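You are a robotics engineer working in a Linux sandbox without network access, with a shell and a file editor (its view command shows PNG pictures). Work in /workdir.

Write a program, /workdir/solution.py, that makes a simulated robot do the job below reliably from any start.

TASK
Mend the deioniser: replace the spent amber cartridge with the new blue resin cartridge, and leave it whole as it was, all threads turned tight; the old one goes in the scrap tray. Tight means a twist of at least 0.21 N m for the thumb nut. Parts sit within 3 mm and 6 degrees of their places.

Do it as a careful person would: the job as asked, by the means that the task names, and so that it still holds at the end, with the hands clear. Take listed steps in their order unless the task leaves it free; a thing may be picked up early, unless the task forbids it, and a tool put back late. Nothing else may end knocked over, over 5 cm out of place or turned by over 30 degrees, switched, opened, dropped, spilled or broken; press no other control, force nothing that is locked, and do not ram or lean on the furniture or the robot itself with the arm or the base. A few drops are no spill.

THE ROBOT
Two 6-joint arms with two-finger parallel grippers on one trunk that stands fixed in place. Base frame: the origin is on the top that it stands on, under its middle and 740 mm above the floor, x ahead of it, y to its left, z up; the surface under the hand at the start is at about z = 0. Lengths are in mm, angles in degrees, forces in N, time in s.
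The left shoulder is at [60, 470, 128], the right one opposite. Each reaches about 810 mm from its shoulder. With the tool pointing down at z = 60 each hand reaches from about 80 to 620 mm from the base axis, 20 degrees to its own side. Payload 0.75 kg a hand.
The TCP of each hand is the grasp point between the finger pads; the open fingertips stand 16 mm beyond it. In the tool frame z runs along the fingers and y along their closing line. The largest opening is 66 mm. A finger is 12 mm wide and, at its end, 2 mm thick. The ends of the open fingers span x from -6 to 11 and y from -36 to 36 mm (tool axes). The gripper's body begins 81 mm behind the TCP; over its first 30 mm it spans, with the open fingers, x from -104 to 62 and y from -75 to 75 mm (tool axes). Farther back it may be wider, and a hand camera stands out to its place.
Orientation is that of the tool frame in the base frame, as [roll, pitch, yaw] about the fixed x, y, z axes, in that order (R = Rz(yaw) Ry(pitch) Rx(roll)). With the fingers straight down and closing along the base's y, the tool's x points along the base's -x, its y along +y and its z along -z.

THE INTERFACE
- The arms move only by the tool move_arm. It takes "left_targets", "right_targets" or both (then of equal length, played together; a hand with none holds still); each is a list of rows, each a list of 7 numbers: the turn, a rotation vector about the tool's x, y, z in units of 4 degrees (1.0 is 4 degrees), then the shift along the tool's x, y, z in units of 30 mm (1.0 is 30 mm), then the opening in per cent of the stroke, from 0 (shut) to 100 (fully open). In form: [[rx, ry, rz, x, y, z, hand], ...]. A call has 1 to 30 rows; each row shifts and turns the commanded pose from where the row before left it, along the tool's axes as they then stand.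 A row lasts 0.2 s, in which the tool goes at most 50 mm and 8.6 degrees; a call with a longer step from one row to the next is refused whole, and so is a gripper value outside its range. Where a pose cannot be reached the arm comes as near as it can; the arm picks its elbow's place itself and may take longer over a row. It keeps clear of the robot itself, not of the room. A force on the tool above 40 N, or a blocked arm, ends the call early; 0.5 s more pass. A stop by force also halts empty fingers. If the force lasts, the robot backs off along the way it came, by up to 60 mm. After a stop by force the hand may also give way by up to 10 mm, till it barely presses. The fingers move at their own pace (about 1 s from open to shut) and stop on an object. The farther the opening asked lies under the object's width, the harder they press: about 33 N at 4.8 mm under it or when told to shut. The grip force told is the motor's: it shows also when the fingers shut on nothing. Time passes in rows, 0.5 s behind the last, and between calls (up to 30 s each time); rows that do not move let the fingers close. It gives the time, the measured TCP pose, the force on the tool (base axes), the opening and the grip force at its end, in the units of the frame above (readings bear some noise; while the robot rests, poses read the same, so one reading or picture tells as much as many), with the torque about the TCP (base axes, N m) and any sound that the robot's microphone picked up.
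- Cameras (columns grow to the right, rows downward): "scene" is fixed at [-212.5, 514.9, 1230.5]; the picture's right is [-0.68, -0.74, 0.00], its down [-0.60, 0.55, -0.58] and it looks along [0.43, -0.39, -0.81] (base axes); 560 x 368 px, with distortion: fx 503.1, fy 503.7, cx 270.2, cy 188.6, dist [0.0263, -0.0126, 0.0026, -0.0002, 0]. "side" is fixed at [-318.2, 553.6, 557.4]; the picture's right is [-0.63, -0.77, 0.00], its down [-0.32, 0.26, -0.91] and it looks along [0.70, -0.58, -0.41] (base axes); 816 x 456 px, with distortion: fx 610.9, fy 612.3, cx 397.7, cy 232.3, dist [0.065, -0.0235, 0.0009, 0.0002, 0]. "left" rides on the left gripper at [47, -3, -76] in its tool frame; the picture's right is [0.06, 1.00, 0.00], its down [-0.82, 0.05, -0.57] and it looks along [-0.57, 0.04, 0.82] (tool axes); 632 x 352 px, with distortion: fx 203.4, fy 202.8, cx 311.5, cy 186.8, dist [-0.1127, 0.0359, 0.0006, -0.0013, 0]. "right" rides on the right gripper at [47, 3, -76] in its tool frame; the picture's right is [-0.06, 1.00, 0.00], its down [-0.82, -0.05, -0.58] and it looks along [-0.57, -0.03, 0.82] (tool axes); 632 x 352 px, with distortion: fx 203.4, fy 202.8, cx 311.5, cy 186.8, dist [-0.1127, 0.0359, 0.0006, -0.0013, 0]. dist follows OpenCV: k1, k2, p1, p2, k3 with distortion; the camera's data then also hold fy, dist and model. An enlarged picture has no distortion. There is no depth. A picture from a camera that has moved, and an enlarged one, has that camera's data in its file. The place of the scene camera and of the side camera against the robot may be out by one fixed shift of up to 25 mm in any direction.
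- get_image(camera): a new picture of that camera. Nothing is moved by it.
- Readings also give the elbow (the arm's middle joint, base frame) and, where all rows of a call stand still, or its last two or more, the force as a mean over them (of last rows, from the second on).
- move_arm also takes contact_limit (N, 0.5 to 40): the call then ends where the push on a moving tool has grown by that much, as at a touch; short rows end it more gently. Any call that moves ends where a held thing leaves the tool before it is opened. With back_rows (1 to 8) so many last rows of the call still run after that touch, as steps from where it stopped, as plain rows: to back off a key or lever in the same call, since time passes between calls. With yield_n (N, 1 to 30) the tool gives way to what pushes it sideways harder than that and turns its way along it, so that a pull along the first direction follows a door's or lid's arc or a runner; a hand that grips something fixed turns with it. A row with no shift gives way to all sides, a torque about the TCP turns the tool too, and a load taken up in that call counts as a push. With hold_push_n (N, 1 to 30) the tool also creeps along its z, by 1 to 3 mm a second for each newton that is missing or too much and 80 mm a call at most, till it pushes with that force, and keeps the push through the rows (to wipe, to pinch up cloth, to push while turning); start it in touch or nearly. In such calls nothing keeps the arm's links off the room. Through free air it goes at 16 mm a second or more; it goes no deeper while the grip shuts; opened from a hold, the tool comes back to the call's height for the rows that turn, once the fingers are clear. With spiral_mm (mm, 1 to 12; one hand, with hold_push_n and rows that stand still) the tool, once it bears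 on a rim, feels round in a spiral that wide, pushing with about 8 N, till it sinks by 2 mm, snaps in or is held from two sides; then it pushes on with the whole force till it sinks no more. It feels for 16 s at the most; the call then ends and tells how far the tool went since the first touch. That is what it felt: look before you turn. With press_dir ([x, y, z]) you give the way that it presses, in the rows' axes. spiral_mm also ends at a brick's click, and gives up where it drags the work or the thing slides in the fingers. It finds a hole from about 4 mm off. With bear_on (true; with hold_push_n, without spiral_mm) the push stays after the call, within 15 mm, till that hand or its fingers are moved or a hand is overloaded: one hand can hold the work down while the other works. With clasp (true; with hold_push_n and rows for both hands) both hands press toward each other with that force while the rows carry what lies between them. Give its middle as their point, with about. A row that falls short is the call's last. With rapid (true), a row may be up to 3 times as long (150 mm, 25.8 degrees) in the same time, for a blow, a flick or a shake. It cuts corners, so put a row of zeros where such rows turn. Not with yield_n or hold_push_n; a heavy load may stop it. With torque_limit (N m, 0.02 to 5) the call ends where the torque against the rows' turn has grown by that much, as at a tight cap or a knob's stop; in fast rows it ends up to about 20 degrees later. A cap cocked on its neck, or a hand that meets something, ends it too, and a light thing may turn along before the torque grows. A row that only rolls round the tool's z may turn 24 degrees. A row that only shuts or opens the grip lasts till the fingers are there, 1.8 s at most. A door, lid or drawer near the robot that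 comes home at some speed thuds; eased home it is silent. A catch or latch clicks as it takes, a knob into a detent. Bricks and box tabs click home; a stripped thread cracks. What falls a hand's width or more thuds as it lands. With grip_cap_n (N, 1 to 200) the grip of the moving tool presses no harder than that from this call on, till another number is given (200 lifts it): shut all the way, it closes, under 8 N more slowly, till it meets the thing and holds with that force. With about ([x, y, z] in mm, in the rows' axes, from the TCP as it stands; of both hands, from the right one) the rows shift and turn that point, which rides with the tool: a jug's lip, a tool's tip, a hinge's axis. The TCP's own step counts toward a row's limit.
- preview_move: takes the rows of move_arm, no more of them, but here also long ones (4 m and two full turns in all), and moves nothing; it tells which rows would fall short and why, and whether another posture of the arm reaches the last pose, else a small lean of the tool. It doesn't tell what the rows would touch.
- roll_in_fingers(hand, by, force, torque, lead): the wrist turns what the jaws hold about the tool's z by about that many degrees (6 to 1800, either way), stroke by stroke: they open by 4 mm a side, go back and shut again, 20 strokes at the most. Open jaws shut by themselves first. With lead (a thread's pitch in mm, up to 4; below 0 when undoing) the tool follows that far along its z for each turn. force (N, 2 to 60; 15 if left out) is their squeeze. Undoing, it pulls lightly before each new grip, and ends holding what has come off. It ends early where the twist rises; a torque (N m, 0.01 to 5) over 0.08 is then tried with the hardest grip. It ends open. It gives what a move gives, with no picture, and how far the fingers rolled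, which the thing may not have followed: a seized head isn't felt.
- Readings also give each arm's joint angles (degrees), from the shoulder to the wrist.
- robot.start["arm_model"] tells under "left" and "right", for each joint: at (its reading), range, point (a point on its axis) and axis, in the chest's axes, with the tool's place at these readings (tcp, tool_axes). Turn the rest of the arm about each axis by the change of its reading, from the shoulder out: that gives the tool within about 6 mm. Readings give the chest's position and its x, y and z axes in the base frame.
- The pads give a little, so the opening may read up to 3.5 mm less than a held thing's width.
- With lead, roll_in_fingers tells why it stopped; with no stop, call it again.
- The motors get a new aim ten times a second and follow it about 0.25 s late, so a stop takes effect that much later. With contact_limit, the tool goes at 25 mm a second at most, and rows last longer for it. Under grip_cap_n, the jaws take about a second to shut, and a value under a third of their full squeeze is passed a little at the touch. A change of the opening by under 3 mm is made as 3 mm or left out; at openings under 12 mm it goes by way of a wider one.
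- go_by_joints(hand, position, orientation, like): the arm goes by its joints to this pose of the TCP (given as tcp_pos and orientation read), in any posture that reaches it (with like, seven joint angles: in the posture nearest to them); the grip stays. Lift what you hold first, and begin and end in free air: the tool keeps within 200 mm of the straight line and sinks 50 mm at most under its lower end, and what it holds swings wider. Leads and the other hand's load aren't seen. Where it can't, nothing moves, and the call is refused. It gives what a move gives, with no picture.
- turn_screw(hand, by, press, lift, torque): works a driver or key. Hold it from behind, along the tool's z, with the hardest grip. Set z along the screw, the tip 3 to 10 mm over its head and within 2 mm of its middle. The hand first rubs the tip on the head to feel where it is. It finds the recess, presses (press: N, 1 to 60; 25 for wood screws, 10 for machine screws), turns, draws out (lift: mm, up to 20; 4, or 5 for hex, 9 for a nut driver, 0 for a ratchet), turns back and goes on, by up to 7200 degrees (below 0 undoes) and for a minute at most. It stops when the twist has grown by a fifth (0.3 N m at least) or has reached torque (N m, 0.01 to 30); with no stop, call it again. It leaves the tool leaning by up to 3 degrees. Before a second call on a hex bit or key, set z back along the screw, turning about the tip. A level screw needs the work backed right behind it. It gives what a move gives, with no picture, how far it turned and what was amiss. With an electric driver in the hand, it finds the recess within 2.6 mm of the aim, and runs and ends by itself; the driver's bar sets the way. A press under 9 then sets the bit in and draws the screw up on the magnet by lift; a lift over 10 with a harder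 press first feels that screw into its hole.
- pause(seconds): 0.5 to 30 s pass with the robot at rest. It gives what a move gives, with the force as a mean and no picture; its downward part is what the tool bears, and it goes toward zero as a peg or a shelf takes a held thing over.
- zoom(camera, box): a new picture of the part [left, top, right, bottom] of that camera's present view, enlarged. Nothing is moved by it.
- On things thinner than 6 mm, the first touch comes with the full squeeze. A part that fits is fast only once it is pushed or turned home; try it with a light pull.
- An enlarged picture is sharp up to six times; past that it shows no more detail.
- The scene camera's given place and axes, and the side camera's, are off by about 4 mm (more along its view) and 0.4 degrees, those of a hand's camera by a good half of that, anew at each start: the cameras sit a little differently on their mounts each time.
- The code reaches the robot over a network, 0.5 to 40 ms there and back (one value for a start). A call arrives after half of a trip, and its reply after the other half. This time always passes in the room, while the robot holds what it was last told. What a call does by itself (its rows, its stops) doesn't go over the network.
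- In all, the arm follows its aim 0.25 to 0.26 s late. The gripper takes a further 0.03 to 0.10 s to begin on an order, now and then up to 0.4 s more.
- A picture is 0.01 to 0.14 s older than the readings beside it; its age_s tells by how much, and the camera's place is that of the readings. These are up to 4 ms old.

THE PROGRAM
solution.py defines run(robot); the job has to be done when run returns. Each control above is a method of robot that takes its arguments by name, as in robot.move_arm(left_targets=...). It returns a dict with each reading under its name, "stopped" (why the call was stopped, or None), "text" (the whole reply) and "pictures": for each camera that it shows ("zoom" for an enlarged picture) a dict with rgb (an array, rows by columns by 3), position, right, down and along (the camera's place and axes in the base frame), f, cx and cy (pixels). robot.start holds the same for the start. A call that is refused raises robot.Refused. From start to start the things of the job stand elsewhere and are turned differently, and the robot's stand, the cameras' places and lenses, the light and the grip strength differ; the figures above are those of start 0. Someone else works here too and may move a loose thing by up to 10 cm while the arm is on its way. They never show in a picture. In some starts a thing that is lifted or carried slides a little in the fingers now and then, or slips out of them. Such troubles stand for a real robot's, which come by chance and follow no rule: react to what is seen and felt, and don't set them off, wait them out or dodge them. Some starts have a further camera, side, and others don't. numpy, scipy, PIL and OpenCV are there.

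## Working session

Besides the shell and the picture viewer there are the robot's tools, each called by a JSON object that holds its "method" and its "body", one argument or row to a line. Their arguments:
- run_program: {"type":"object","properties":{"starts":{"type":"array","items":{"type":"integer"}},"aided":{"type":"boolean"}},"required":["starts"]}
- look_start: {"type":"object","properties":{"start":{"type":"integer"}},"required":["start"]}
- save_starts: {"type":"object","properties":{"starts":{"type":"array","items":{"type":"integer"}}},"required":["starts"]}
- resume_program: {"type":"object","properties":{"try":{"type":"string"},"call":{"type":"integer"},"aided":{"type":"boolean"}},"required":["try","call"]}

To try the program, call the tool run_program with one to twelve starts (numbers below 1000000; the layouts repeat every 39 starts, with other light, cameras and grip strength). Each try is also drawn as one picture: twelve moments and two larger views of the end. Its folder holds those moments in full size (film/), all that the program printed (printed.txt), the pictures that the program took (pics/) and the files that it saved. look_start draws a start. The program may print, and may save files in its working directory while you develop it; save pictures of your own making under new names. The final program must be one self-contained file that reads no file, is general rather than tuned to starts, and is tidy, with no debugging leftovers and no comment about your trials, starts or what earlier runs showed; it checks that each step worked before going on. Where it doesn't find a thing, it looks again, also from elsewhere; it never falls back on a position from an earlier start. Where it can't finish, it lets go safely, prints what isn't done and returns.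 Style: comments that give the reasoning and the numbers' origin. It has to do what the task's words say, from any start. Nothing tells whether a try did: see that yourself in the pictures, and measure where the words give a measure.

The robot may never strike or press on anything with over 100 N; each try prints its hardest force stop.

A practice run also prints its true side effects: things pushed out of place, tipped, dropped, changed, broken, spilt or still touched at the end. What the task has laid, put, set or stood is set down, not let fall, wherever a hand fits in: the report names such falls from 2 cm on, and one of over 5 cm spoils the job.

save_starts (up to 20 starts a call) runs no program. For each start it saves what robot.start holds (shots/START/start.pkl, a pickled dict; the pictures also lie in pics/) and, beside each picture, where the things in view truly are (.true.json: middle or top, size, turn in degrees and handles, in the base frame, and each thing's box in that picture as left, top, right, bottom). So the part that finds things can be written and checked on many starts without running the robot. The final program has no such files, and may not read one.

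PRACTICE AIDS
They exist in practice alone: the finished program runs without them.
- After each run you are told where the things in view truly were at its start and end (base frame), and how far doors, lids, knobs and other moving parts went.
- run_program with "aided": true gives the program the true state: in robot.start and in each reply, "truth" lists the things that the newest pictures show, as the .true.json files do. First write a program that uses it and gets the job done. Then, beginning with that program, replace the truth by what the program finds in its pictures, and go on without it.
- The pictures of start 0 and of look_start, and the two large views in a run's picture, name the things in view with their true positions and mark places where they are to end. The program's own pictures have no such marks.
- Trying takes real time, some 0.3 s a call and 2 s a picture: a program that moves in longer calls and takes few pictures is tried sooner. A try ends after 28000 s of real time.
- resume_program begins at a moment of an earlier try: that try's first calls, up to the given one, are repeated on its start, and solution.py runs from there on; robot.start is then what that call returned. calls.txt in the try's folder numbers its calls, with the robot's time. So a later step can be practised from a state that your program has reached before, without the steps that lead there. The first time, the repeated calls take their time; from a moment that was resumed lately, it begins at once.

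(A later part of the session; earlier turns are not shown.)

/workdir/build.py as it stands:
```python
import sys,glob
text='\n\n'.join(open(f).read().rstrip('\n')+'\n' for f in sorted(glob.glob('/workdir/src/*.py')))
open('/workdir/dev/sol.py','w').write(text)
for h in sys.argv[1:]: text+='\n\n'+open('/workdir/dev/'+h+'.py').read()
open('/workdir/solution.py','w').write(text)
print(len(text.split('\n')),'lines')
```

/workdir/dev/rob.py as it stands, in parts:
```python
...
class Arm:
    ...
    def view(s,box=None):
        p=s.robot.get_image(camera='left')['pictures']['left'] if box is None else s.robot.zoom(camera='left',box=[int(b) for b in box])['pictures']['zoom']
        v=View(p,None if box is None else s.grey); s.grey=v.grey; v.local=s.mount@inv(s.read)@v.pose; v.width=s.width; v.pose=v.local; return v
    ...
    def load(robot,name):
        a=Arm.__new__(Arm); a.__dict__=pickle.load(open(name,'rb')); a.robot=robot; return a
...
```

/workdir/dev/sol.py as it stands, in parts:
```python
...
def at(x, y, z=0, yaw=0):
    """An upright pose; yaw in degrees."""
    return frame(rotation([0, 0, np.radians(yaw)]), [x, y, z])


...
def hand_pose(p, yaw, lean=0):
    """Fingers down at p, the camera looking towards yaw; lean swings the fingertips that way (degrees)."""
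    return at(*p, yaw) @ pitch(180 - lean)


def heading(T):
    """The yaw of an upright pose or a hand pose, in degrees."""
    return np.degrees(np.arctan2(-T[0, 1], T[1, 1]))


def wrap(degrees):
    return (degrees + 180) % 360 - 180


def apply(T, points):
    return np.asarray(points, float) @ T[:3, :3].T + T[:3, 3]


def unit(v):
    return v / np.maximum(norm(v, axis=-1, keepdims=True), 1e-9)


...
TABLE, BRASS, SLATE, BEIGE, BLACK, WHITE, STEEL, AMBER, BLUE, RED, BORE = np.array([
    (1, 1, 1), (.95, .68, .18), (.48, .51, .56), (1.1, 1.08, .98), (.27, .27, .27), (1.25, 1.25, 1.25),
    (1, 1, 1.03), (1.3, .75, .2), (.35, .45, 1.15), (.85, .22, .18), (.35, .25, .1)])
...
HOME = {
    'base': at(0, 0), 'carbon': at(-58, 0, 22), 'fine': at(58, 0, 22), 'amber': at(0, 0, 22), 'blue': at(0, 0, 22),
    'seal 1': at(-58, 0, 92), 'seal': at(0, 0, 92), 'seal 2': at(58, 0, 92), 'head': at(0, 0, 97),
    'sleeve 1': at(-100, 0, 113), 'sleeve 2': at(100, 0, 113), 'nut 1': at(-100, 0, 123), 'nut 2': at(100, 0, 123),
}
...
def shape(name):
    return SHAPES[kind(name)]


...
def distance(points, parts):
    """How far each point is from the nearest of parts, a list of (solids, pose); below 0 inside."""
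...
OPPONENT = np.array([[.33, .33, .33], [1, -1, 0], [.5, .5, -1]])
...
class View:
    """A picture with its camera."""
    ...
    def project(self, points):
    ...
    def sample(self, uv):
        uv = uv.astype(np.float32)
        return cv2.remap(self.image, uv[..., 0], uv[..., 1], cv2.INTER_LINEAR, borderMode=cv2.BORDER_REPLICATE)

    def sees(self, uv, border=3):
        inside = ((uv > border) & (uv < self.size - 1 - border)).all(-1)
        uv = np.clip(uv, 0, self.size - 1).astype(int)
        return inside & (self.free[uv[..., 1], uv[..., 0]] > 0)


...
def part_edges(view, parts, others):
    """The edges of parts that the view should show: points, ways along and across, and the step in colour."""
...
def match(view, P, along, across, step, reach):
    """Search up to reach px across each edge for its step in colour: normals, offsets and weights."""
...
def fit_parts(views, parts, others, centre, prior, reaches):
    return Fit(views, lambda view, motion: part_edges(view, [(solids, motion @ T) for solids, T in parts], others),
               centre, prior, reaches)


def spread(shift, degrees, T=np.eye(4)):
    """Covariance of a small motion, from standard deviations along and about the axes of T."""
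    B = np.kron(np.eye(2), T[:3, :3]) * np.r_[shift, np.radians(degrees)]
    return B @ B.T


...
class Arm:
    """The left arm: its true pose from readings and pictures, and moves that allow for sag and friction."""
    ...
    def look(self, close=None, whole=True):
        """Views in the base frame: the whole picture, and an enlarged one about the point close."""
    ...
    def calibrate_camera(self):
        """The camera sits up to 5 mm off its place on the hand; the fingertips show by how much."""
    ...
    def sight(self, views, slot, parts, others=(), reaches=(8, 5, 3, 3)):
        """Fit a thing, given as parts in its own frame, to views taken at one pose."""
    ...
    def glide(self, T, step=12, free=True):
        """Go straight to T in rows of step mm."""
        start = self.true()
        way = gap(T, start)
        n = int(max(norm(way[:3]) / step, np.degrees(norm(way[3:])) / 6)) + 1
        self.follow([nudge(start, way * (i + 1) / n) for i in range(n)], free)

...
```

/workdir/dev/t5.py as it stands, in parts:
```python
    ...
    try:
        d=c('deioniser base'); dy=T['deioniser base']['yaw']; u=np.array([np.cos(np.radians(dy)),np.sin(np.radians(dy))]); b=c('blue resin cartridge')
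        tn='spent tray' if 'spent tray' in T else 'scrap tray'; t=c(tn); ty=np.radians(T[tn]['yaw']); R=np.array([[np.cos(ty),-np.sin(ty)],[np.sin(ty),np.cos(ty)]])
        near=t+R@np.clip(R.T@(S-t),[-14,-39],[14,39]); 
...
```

```bash
cd /workdir; cat > src/b_wfind.py <<'EOF'
# ---------------------------------------------------------------- searching

def overhead(view, z, centre, radius, cell):
    """The picture laid on the level plane at z: the grid's points, their colours and which are in sight."""
    steps = np.arange(-radius, radius + cell / 2, cell)
    grid = np.stack(np.meshgrid(steps + centre[0], steps + centre[1], [z], indexing='ij'), -1)[:, :, 0]
    uv = view.project(grid)
    return grid, view.sample(uv), view.sees(uv)


def likeness(colours, colour):
    """1 where the colour is the same, falling to 0; brightness counts little, since shade changes it."""
    wanted, level = OPPONENT @ colour, np.maximum(colours[..., 0], .05)
    hue = norm(colours[..., 1:] / level[..., None] - wanted[1:] / wanted[0], axis=-1)
    return np.exp(-(hue / (.07 + .4 * norm(wanted[1:] / wanted[0]))) ** 2 - (np.log(level / wanted[0]) / .55) ** 2)


def patches(view, solid, z, centre, radius, count):
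    """The best few places (x, y, yaw) where a patch of a solid's colour and ground plan lies at height z."""
    form, middle, half, colour = solid
    cell = np.clip(half[1] / 6, 1.5, 4)
    grid, colours, seen = overhead(view, z, centre, radius, cell)
    like = (colours[..., 0] if colour is WHITE else likeness(colours, colour)) * seen
    steps = cell * np.arange(-int(half[:2].max() / cell) - 4, int(half[:2].max() / cell) + 5)
    plan = np.stack(np.meshgrid(steps, steps, [middle[2]], indexing='ij'), -1)[:, :, 0]
    yaws, responses = range(0, 180, 180 if form == 'can' else 5), []
    for yaw in yaws:
        d = distance(plan, [([solid], at(0, 0, 0, yaw))])
        inside, around = d < 0, (d > 0) & (d < 3 * cell)
        responses.append(cv2.filter2D(like.astype(np.float32), -1, inside / inside.sum() - around / around.sum()))
    response = np.max(responses, 0) * seen
    if colour is WHITE:  # white is only brighter than its surroundings, so the dark fingers would outshine it
        response *= cv2.erode(seen.astype(np.uint8), np.ones((len(steps),) * 2, np.uint8))
    for _ in range(count):
        i = np.unravel_index(response.argmax(), response.shape)
        if response[i] < .05:
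            return
        yield grid[i][0], grid[i][1], yaws[np.argmax([r[i] for r in responses])]
        response[norm(grid - grid[i], axis=-1) < 2 * half[1]] = 0
EOF
python build.py; cat > dev/off.py <<'EOF'
import sys,pickle,glob,time; sys.path.insert(0,'/workdir/dev')
from sol import *
np.set_printoptions(precision=1,suppress=True,linewidth=200)
TR=pickle.load(open('/workdir/dev/truths.pkl','rb'))
class Replay:
    def __init__(s,f): s.start,s.log=pickle.load(open(f,'rb')); s.i=0
    def __getattr__(s,n):
        def f(**k):
            m,_,r=s.log[s.i]; s.i+=1; assert m==n,(m,n); return r
        return f
def survey(f):
    t=Replay(f); a=Arm(t); a.calibrate_camera(); V=[]
    for x,y,yaw,lean in((230,340,-15,-15),(230,340,-15,12),(250,120,10,12),(250,120,10,-15)):
        a.glide(hand_pose([x,y,300],yaw,lean),40); V+=a.look()
    F=[View(t.get_image(camera=c)['pictures'][c]) for c in('scene','side') if c in t.start['pictures']]
    return a,V,F
def truth(n,name):
    T=TR[n%39]; t=T[name] if name in T else T['scrap tray']; c=t.get('centre',t.get('top')); return at(c[0],c[1],0,t['yaw'])
def draw(view,parts,others=[]):
    im=np.clip(view.image@inv(OPPONENT).T*view.grey,0,255).astype(np.uint8)[...,::-1].copy()
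    try: P,*rest=part_edges(view,parts,others)
    except Exception: return im
    if len(P):
        n,o,w=match(view,P,*rest,3)
        for p,k,x in zip(view.project(P),w,o): cv2.circle(im,tuple(np.round(p*8).astype(int).tolist()),6,(0,255,0) if k>0 and abs(x)<1.2 else (0,0,255),-1,cv2.LINE_AA,3)
    return im
EOF
cat > dev/o1.py <<'EOF'
from off import *
DEV=[(shape(n),T) for n,T in HOME.items() if n!='blue']
for f in sorted(glob.glob('/workdir/runs/022*/log.pkl')):
    n=int(f.split('start')[1].split('/')[0]); a,V,F=survey(f); t0=time.time()
    for name,tn,parts,solid,z in(('dev','deioniser base',DEV,shape('head')[0],113),('blue','blue resin cartridge',[(shape('blue'),np.eye(4))],shape('blue')[1],35),('tray','spent tray',[(shape('tray'),np.eye(4))],shape('tray')[0],15)):
        G=truth(n,tn); s='%2d %4s'%(n,name)
        for v in V+F:
            s+=' |'
            for x,y,yaw in patches(v,solid,z,(280,170),360,2):
                if name=='blue': x,y=np.array([x,y])+12*unit(np.array([x,y])-v.pose[:2,3])
                best=None
                for k in((0,180) if name=='dev' else(0,)):
                    T=at(x,y,0,yaw+k); fit=fit_parts([v],[(a_,T@b) for a_,b in parts],[],T[:3,3],spread([10,10,8],[2,2,5]),(10,6,4,3))
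                    if best is None or fit.count>best[0].count: best=fit,fit.motion@T
                fit,T=best; d=norm(T[:2,3]-G[:2,3])
                s+=' %s%d:%.2f/%d'%('' if d<45 else 'X',d,fit.score,fit.count)+('' if name!='dev' or d>45 or abs(wrap(heading(T)-heading(G)))<20 else 'F')
        print(s)
    print('   %.1fs'%(time.time()-t0))
EOF
cd dev; python o1.py
```

```text
701 lines
10  dev | X124:0.21/34 X92:0.18/31 | X72:0.22/47 8:0.67/169 | 18:0.87/154 26:0.31/58 | 20:0.96/192 29:0.26/42 | X322:0.17/20 X272:0.23/32 | 5:0.63/228 X393:0.16/32
10 blue | 19:0.81/34 | 25:0.90/37 | | | 11:0.88/29 21:0.85/29 | 11:0.84/59 X229:0.14/9
10 tray | | 12:0.31/10 | 20:0.60/27 | 20:0.25/10 | 11:0.43/20 | 14:0.28/17
   4.4s
16  dev | X64:0.26/40 X329:0.17/35 | X156:0.10/23 X224:0.09/14 | 30:0.68/190 37:0.33/84 | 24:0.27/59 34:0.28/46F | 18:0.67/97 X48:0.21/28 | 19:0.75/310 X53:0.31/128
16 blue | 33:0.57/26 | 33:0.67/33 X530:0.27/9 | 38:0.78/31 | | 17:0.83/24 | X51:0.12/8 X298:0.12/10
16 tray | | | 32:0.47/20 | | X63:0.02/1 | 12:0.63/64
   4.3s
18  dev | 18:0.74/154 X95:0.24/55 | 18:0.73/218 26:0.27/84F | 44:0.50/49F 9:0.74/93 | X387:0.08/17 X384:0.09/16 | 8:0.85/200 24:0.36/83 | X443:0.17/38 X478:0.12/25
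18 blue | 25:0.81/35 | 27:0.86/19 | | | | 19:0.85/62 X307:0.14/11
18 tray | | 41:0.56/15 | 13:0.52/30 | X70:0.00/0 | 6:0.64/35 | 13:0.56/42
   4.4s
19  dev | 35:0.36/56 18:0.33/60F | X74:0.31/34 24:0.86/80 | 28:0.07/11F 29:0.05/8F | 19:0.83/173F 27:0.22/48 | 29:0.29/35F 17:0.26/32 | 28:0.70/259 19:0.22/83
19 blue | 29:0.67/28 | 26:0.64/30 | 24:0.83/38 | 25:0.87/40 | 10:0.97/28 | 18:0.55/39 X46:0.42/30
19 tray | X79:0.07/2 | X45:0.39/19 | 22:0.09/3 | 28:0.93/43 | 8:0.97/31 | 21:0.58/47
   4.1s
23  dev | 27:0.83/161 X55:0.49/83 | 9:0.43/49F X63:0.15/21 | X328:0.07/11 X344:0.07/11 | 10:0.93/113 X61:0.30/50 | X277:0.21/38 15:0.75/191 | X230:0.17/30 X262:0.17/29
23 blue | 18:0.91/39 | 10:0.74/35 | 6:0.84/36 | 5:0.94/17 | | 9:0.70/39 30:0.55/32
23 tray | | 23:0.76/29 | 8:0.76/47 | 12:0.97/33 | 14:0.67/37 | 13:0.43/25
   3.9s
25  dev | X399:0.21/36 X377:0.20/29 | 7:0.83/202 36:0.35/76 | 1:0.94/131F 36:0.29/38F | 3:0.96/192 43:0.46/91F | 21:0.30/40F 15:0.83/112 | X318:0.16/32 X369:0.12/23
25 blue | | 3:0.85/39 | 8:0.74/37 | | 14:0.42/14 | 11:0.87/68
25 tray | | 17:0.63/22 | 27:0.22/9 | 12:0.64/27 | 15:0.83/25 | X60:0.03/2
   3.9s
27  dev | 43:0.27/75 21:0.70/157 | 15:0.75/229 X70:0.33/81 | 23:0.24/48F 34:0.19/30F | X558:0.08/16 X550:0.08/13 | X137:0.15/19 X119:0.22/29 | X631:0.05/11 X599:0.12/27
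27 blue | | | 4:0.83/39 | 25:0.11/4 | 21:1.00/29 | 14:0.91/77 23:0.60/53
27 tray | 40:0.12/4 | 24:0.62/30 | 38:0.00/0 | 15:0.94/47 | 19:0.97/34 | 24:0.03/3
   3.9s
30  dev | 38:0.26/67F 10:0.30/58 | X70:0.25/64 21:0.64/114 | 25:0.33/84 X46:0.27/72 | 20:0.24/65 X45:0.30/59 | X110:0.10/21 X101:0.14/30 | 25:0.63/168 X365:0.17/28
30 blue | | 7:0.63/31 | 18:0.91/42 | | 9:0.86/37 | 35:0.88/38 4:0.90/43
30 tray | X81:0.00/0 | 4:0.59/29 | 31:0.13/4 | 13:0.93/43 | 11:0.82/33 | 6:0.70/51 X399:0.16/9
   3.8s
33  dev | X59:0.17/33 X67:0.13/20 | 13:0.67/136 X57:0.16/43 | 11:0.71/195 X54:0.23/60 | 7:0.80/123 27:0.35/45 | 23:0.77/194 X55:0.21/52 | X323:0.12/26 X357:0.06/12
33 blue | 15:0.93/28 | 17:0.84/42 | | | 22:0.92/36 | 17:0.28/19 25:0.85/60
33 tray | X47:0.18/7 | 30:0.24/9 | | 12:0.69/40 | 21:0.87/40 | 17:0.66/74
   4.2s
38  dev | X112:0.09/20 X68:0.10/20 | X225:0.12/18 X207:0.14/18 | 26:0.77/187 X54:0.24/61 | 18:0.66/109 35:0.25/44F | 8:0.16/18F X470:0.14/13 | 34:0.58/155 10:0.65/166
38 blue | | X555:0.38/8 | 39:0.65/32 | | | 13:0.91/42 43:0.92/44
38 tray | | X45:0.12/4 | 22:0.65/40 | 37:0.00/0 | 14:0.82/28 | 31:0.32/26
   4.0s
```

```bash
cd /workdir/dev; cat > o2.py <<'EOF'
from off import *
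DEV=[(shape(n),T) for n,T in HOME.items() if n!='blue']
ims=[]
for n,k in((30,0),(30,2),(30,3),(19,0),(16,3),(10,1)):
    a,V,F=survey('/workdir/runs/022_start%d/log.pkl'%n); v=V[k]
    x,y,yaw=next(patches(v,shape('head')[0],113,(280,170),360,2)); T=at(x,y,0,yaw); G=truth(n,'deioniser base')
    print(n,x,y,yaw,G[:2,3],heading(G))
    if abs(wrap(yaw-heading(G)))>90: T=T@at(0,0,0,180)
    im=draw(v,[(a_,T@b) for a_,b in DEV]); ims.append(im[:260])
cv2.imwrite('/workdir/v/g.png',np.vstack([np.hstack(ims[:3]),np.hstack(ims[3:])]))
EOF
python o2.py
```

```text
30 394.9333333333297 215.5999999999969 100 [413. 181.] -88.0
30 384.5333333333298 177.46666666666385 95 [413. 181.] -88.0
30 391.46666666666306 173.99999999999721 95 [413. 181.] -88.0
19 166.13333333333145 208.66666666666362 110 [170. 250.] -68.0
16 356.79999999999666 125.46666666666425 125 [333. 127.] -54.0
10 238.9333333333309 90.79999999999785 45 [297. 137.] -131.0
```

View /workdir/v/g.png

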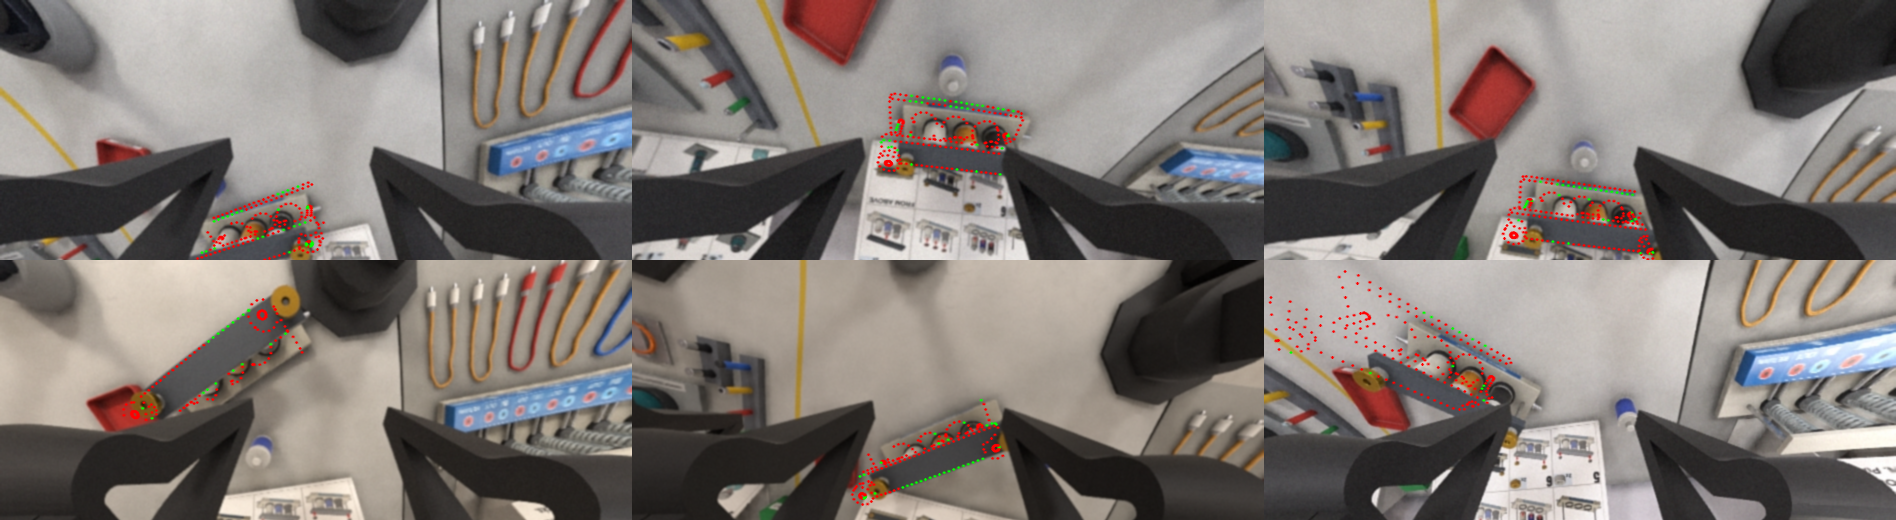

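```bash
cd /workdir; python - <<'EOF'
s=open('src/b_wfind.py').read()
i=s.index('def patches')
s=s[:i]+'''def patches(view, parts, centre, radius, count):
    """The best few poses on the table at which the biggest solid of each part covers a patch of its colour."""
    marks = [(max(solids, key=lambda solid: solid[2].prod()), T) for solids, T in parts]
    cell = np.clip(marks[0][0][2][1] / 6, 1.5, 4)
    span = int(max(half[:2].max() + norm(T[:2, 3]) for (_, _, half, _), T in marks) / cell) + 4
    steps = cell * np.arange(-span, span + 1)
    yaws, responses = range(0, 180, 5 if marks[0][0][0] == 'box' else 180), 0
    for solid, T in marks:
        z, colour = apply(T, solid[1])[2], solid[3]
        grid, colours, seen = overhead(view, z, centre, radius, cell)
        if colour is WHITE:  # white is only brighter than what is round it; dark things must not outdo that
            level = np.median(colours[seen][:, 0]) if seen.any() else 1
            like = np.where(seen, np.clip(colours[..., 0] / level, .9, 1.3), 1) * 2
        else:
            like = likeness(colours, colour) * seen
        plan = np.stack(np.meshgrid(steps, steps, [z], indexing='ij'), -1)[:, :, 0]
        d = [distance(plan, [([solid], at(0, 0, 0, yaw) @ T)]) for yaw in yaws]
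        kernels = [(k < 0) / (k < 0).sum() - (abs(k / cell - 1.5) < 1.5) / (abs(k / cell - 1.5) < 1.5).sum() for k in d]
        responses = responses + np.array([cv2.filter2D(like.astype(np.float32), -1, kernel) for kernel in kernels])
    response = responses.max(0)
    for _ in range(count):
        i, j = np.unravel_index(response.argmax(), response.shape)
        if response[i, j] < .05:
            return
        yield at(*grid[i, j, :2], 0, yaws[responses[:, i, j].argmax()])
        response[norm(grid - grid[i, j], axis=-1) < 2 * marks[0][0][2][1]] = 0


class Floor:
    """A map of the table in front of the arm: how far each spot is from anything that is not bare table."""
    CENTRE, RADIUS, CELL = (300, 190), 400, 4

    def __init__(self, views):
        bare = False
        for view in views:
            level = np.maximum(view.image[..., 0], .05)
            slope = np.hypot(*np.gradient(cv2.GaussianBlur(np.log(level), (0, 0), .8)))
            plain = (slope < .022) & (norm(view.image[..., 1:], axis=-1) < .1 * level) & (level > .5)  # shadows are soft
            self.grid, _, seen = overhead(view, 0, self.CENTRE, self.RADIUS, self.CELL)
            uv = view.project(self.grid).astype(np.float32)
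            plain = (seen & (cv2.remap(plain.astype(np.float32), uv, None, cv2.INTER_LINEAR) > .5)).astype(np.uint8)
            # Plain faces of things are small; only a stretch that is plain 44 mm across counts as table.
            bare = bare | cv2.morphologyEx(plain, cv2.MORPH_OPEN, cv2.getStructuringElement(cv2.MORPH_ELLIPSE, (11, 11)))
        self.field = self.CELL * (cv2.distanceTransform(bare, cv2.DIST_L2, 3) - cv2.distanceTransform(1 - bare, cv2.DIST_L2, 3))

    def room(self, points):
        i = np.clip(np.round((points[..., :2] - self.grid[0, 0, :2]) / self.CELL).astype(int), 0, len(self.grid) - 1)
        return self.field[i[..., 0], i[..., 1]]
'''
open('src/b_wfind.py','w').write(s)
EOF
python build.py; cd dev; cat > o1.py <<'EOF'
from off import *
DEV=[(shape(n),T) for n,T in HOME.items() if n!='blue']; ims=[]
for f in sorted(glob.glob('/workdir/runs/022*/log.pkl')):
    n=int(f.split('start')[1].split('/')[0]); a,V,F=survey(f); t0=time.time()
    for name,tn,parts,marks in(('dev','deioniser base',DEV,[(shape(k),HOME[k]) for k in('head','nut 1','nut 2')]),):
        G=truth(n,tn); s='%2d %4s'%(n,name)
        for v in V+F:
            s+=' |'
            for T0 in patches(v,marks,(280,170),360,1):
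                best=None
                for k in((0,180) if name=='dev' else(0,)):
                    T=T0@at(0,0,0,k); fit=fit_parts([v],[(a_,T@b) for a_,b in parts],[],T[:3,3],spread([10,10,8],[2,2,5]),(10,6,4,3))
                    if best is None or fit.count>best[0].count: best=fit,fit.motion@T
                fit,T=best; d=norm(T[:2,3]-G[:2,3])
                s+=' %s%d:%.2f/%d'%('' if d<45 else 'X',d,fit.score,fit.count)+('' if name!='dev' or d>45 or abs(wrap(heading(T)-heading(G)))<20 else 'F')
        print(s,'   %.1fs'%(time.time()-t0))
    fl=Floor(V); im=np.dstack([np.clip(fl.field*3+(fl.field>0)*60,0,255)]*2+[np.clip(-fl.field*2,0,255)]).astype(np.uint8)
    px=lambda p:(int((p[1]-fl.grid[0,0,1])/4),int((p[0]-fl.grid[0,0,0])/4))
    for k in('blue resin cartridge','deioniser base','spent tray'): cv2.circle(im,px(truth(n,k)[:2,3]),3,(0,255,0),-1)
    cv2.circle(im,px((60,470)),120,(0,255,255),1);cv2.circle(im,px((60,470)),50,(0,255,255),1)
    im=cv2.resize(im[::-1,::-1],None,fx=1.8,fy=1.8); cv2.putText(im,str(n),(5,20),0,.7,(255,255,255)); ims.append(im)
cv2.imwrite('/workdir/v/g.png',np.vstack([np.hstack(ims[:5]),np.hstack(ims[5:])]))
EOF
python o1.py
```

```text
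727 lines
10  dev | X105:0.28/42 | 9:0.70/174 | 18:0.89/157 | 20:0.96/192 | 8:0.74/129F | 6:0.66/243    3.2s
16  dev | X64:0.31/48 | X105:0.19/52 | 31:0.70/196 | 24:0.56/91 | 17:0.68/102 | 24:0.72/299    3.3s
18  dev | 18:0.75/155 | 18:0.73/219 | 11:0.82/102 | 13:0.88/155 | 4:0.84/198 | 16:0.67/308    3.3s
19  dev | 25:0.77/129F | 24:0.87/81 | 7:0.31/44F | 18:0.83/172F | 11:0.83/98 | 21:0.75/282    3.2s
23  dev | 27:0.85/161 | 6:0.46/49F | X72:0.35/52 | 10:0.93/113 | 14:0.75/188 | 23:0.58/169    3.2s
25  dev | X157:0.17/27 | 7:0.83/202 | 1:0.93/129F | 3:0.96/192 | 16:0.83/114F | X170:0.21/94    3.3s
27  dev | 21:0.71/160 | 15:0.75/228 | 11:0.58/104 | X199:0.26/52 | 30:0.33/44 | 16:0.75/315    3.2s
30  dev | 18:0.74/168 | 20:0.64/113 | 28:0.68/162 | 29:0.70/155 | 7:0.47/105 | 7:0.67/178    3.0s
33  dev | 12:0.85/68 | 12:0.67/134 | 11:0.72/196 | 7:0.80/122 | 23:0.76/194 | 32:0.58/198    2.9s
38  dev | 8:0.60/84 | 17:0.57/155 | 26:0.77/189 | 21:0.83/140 | 15:0.43/57 | 38:0.58/154    2.9s
```

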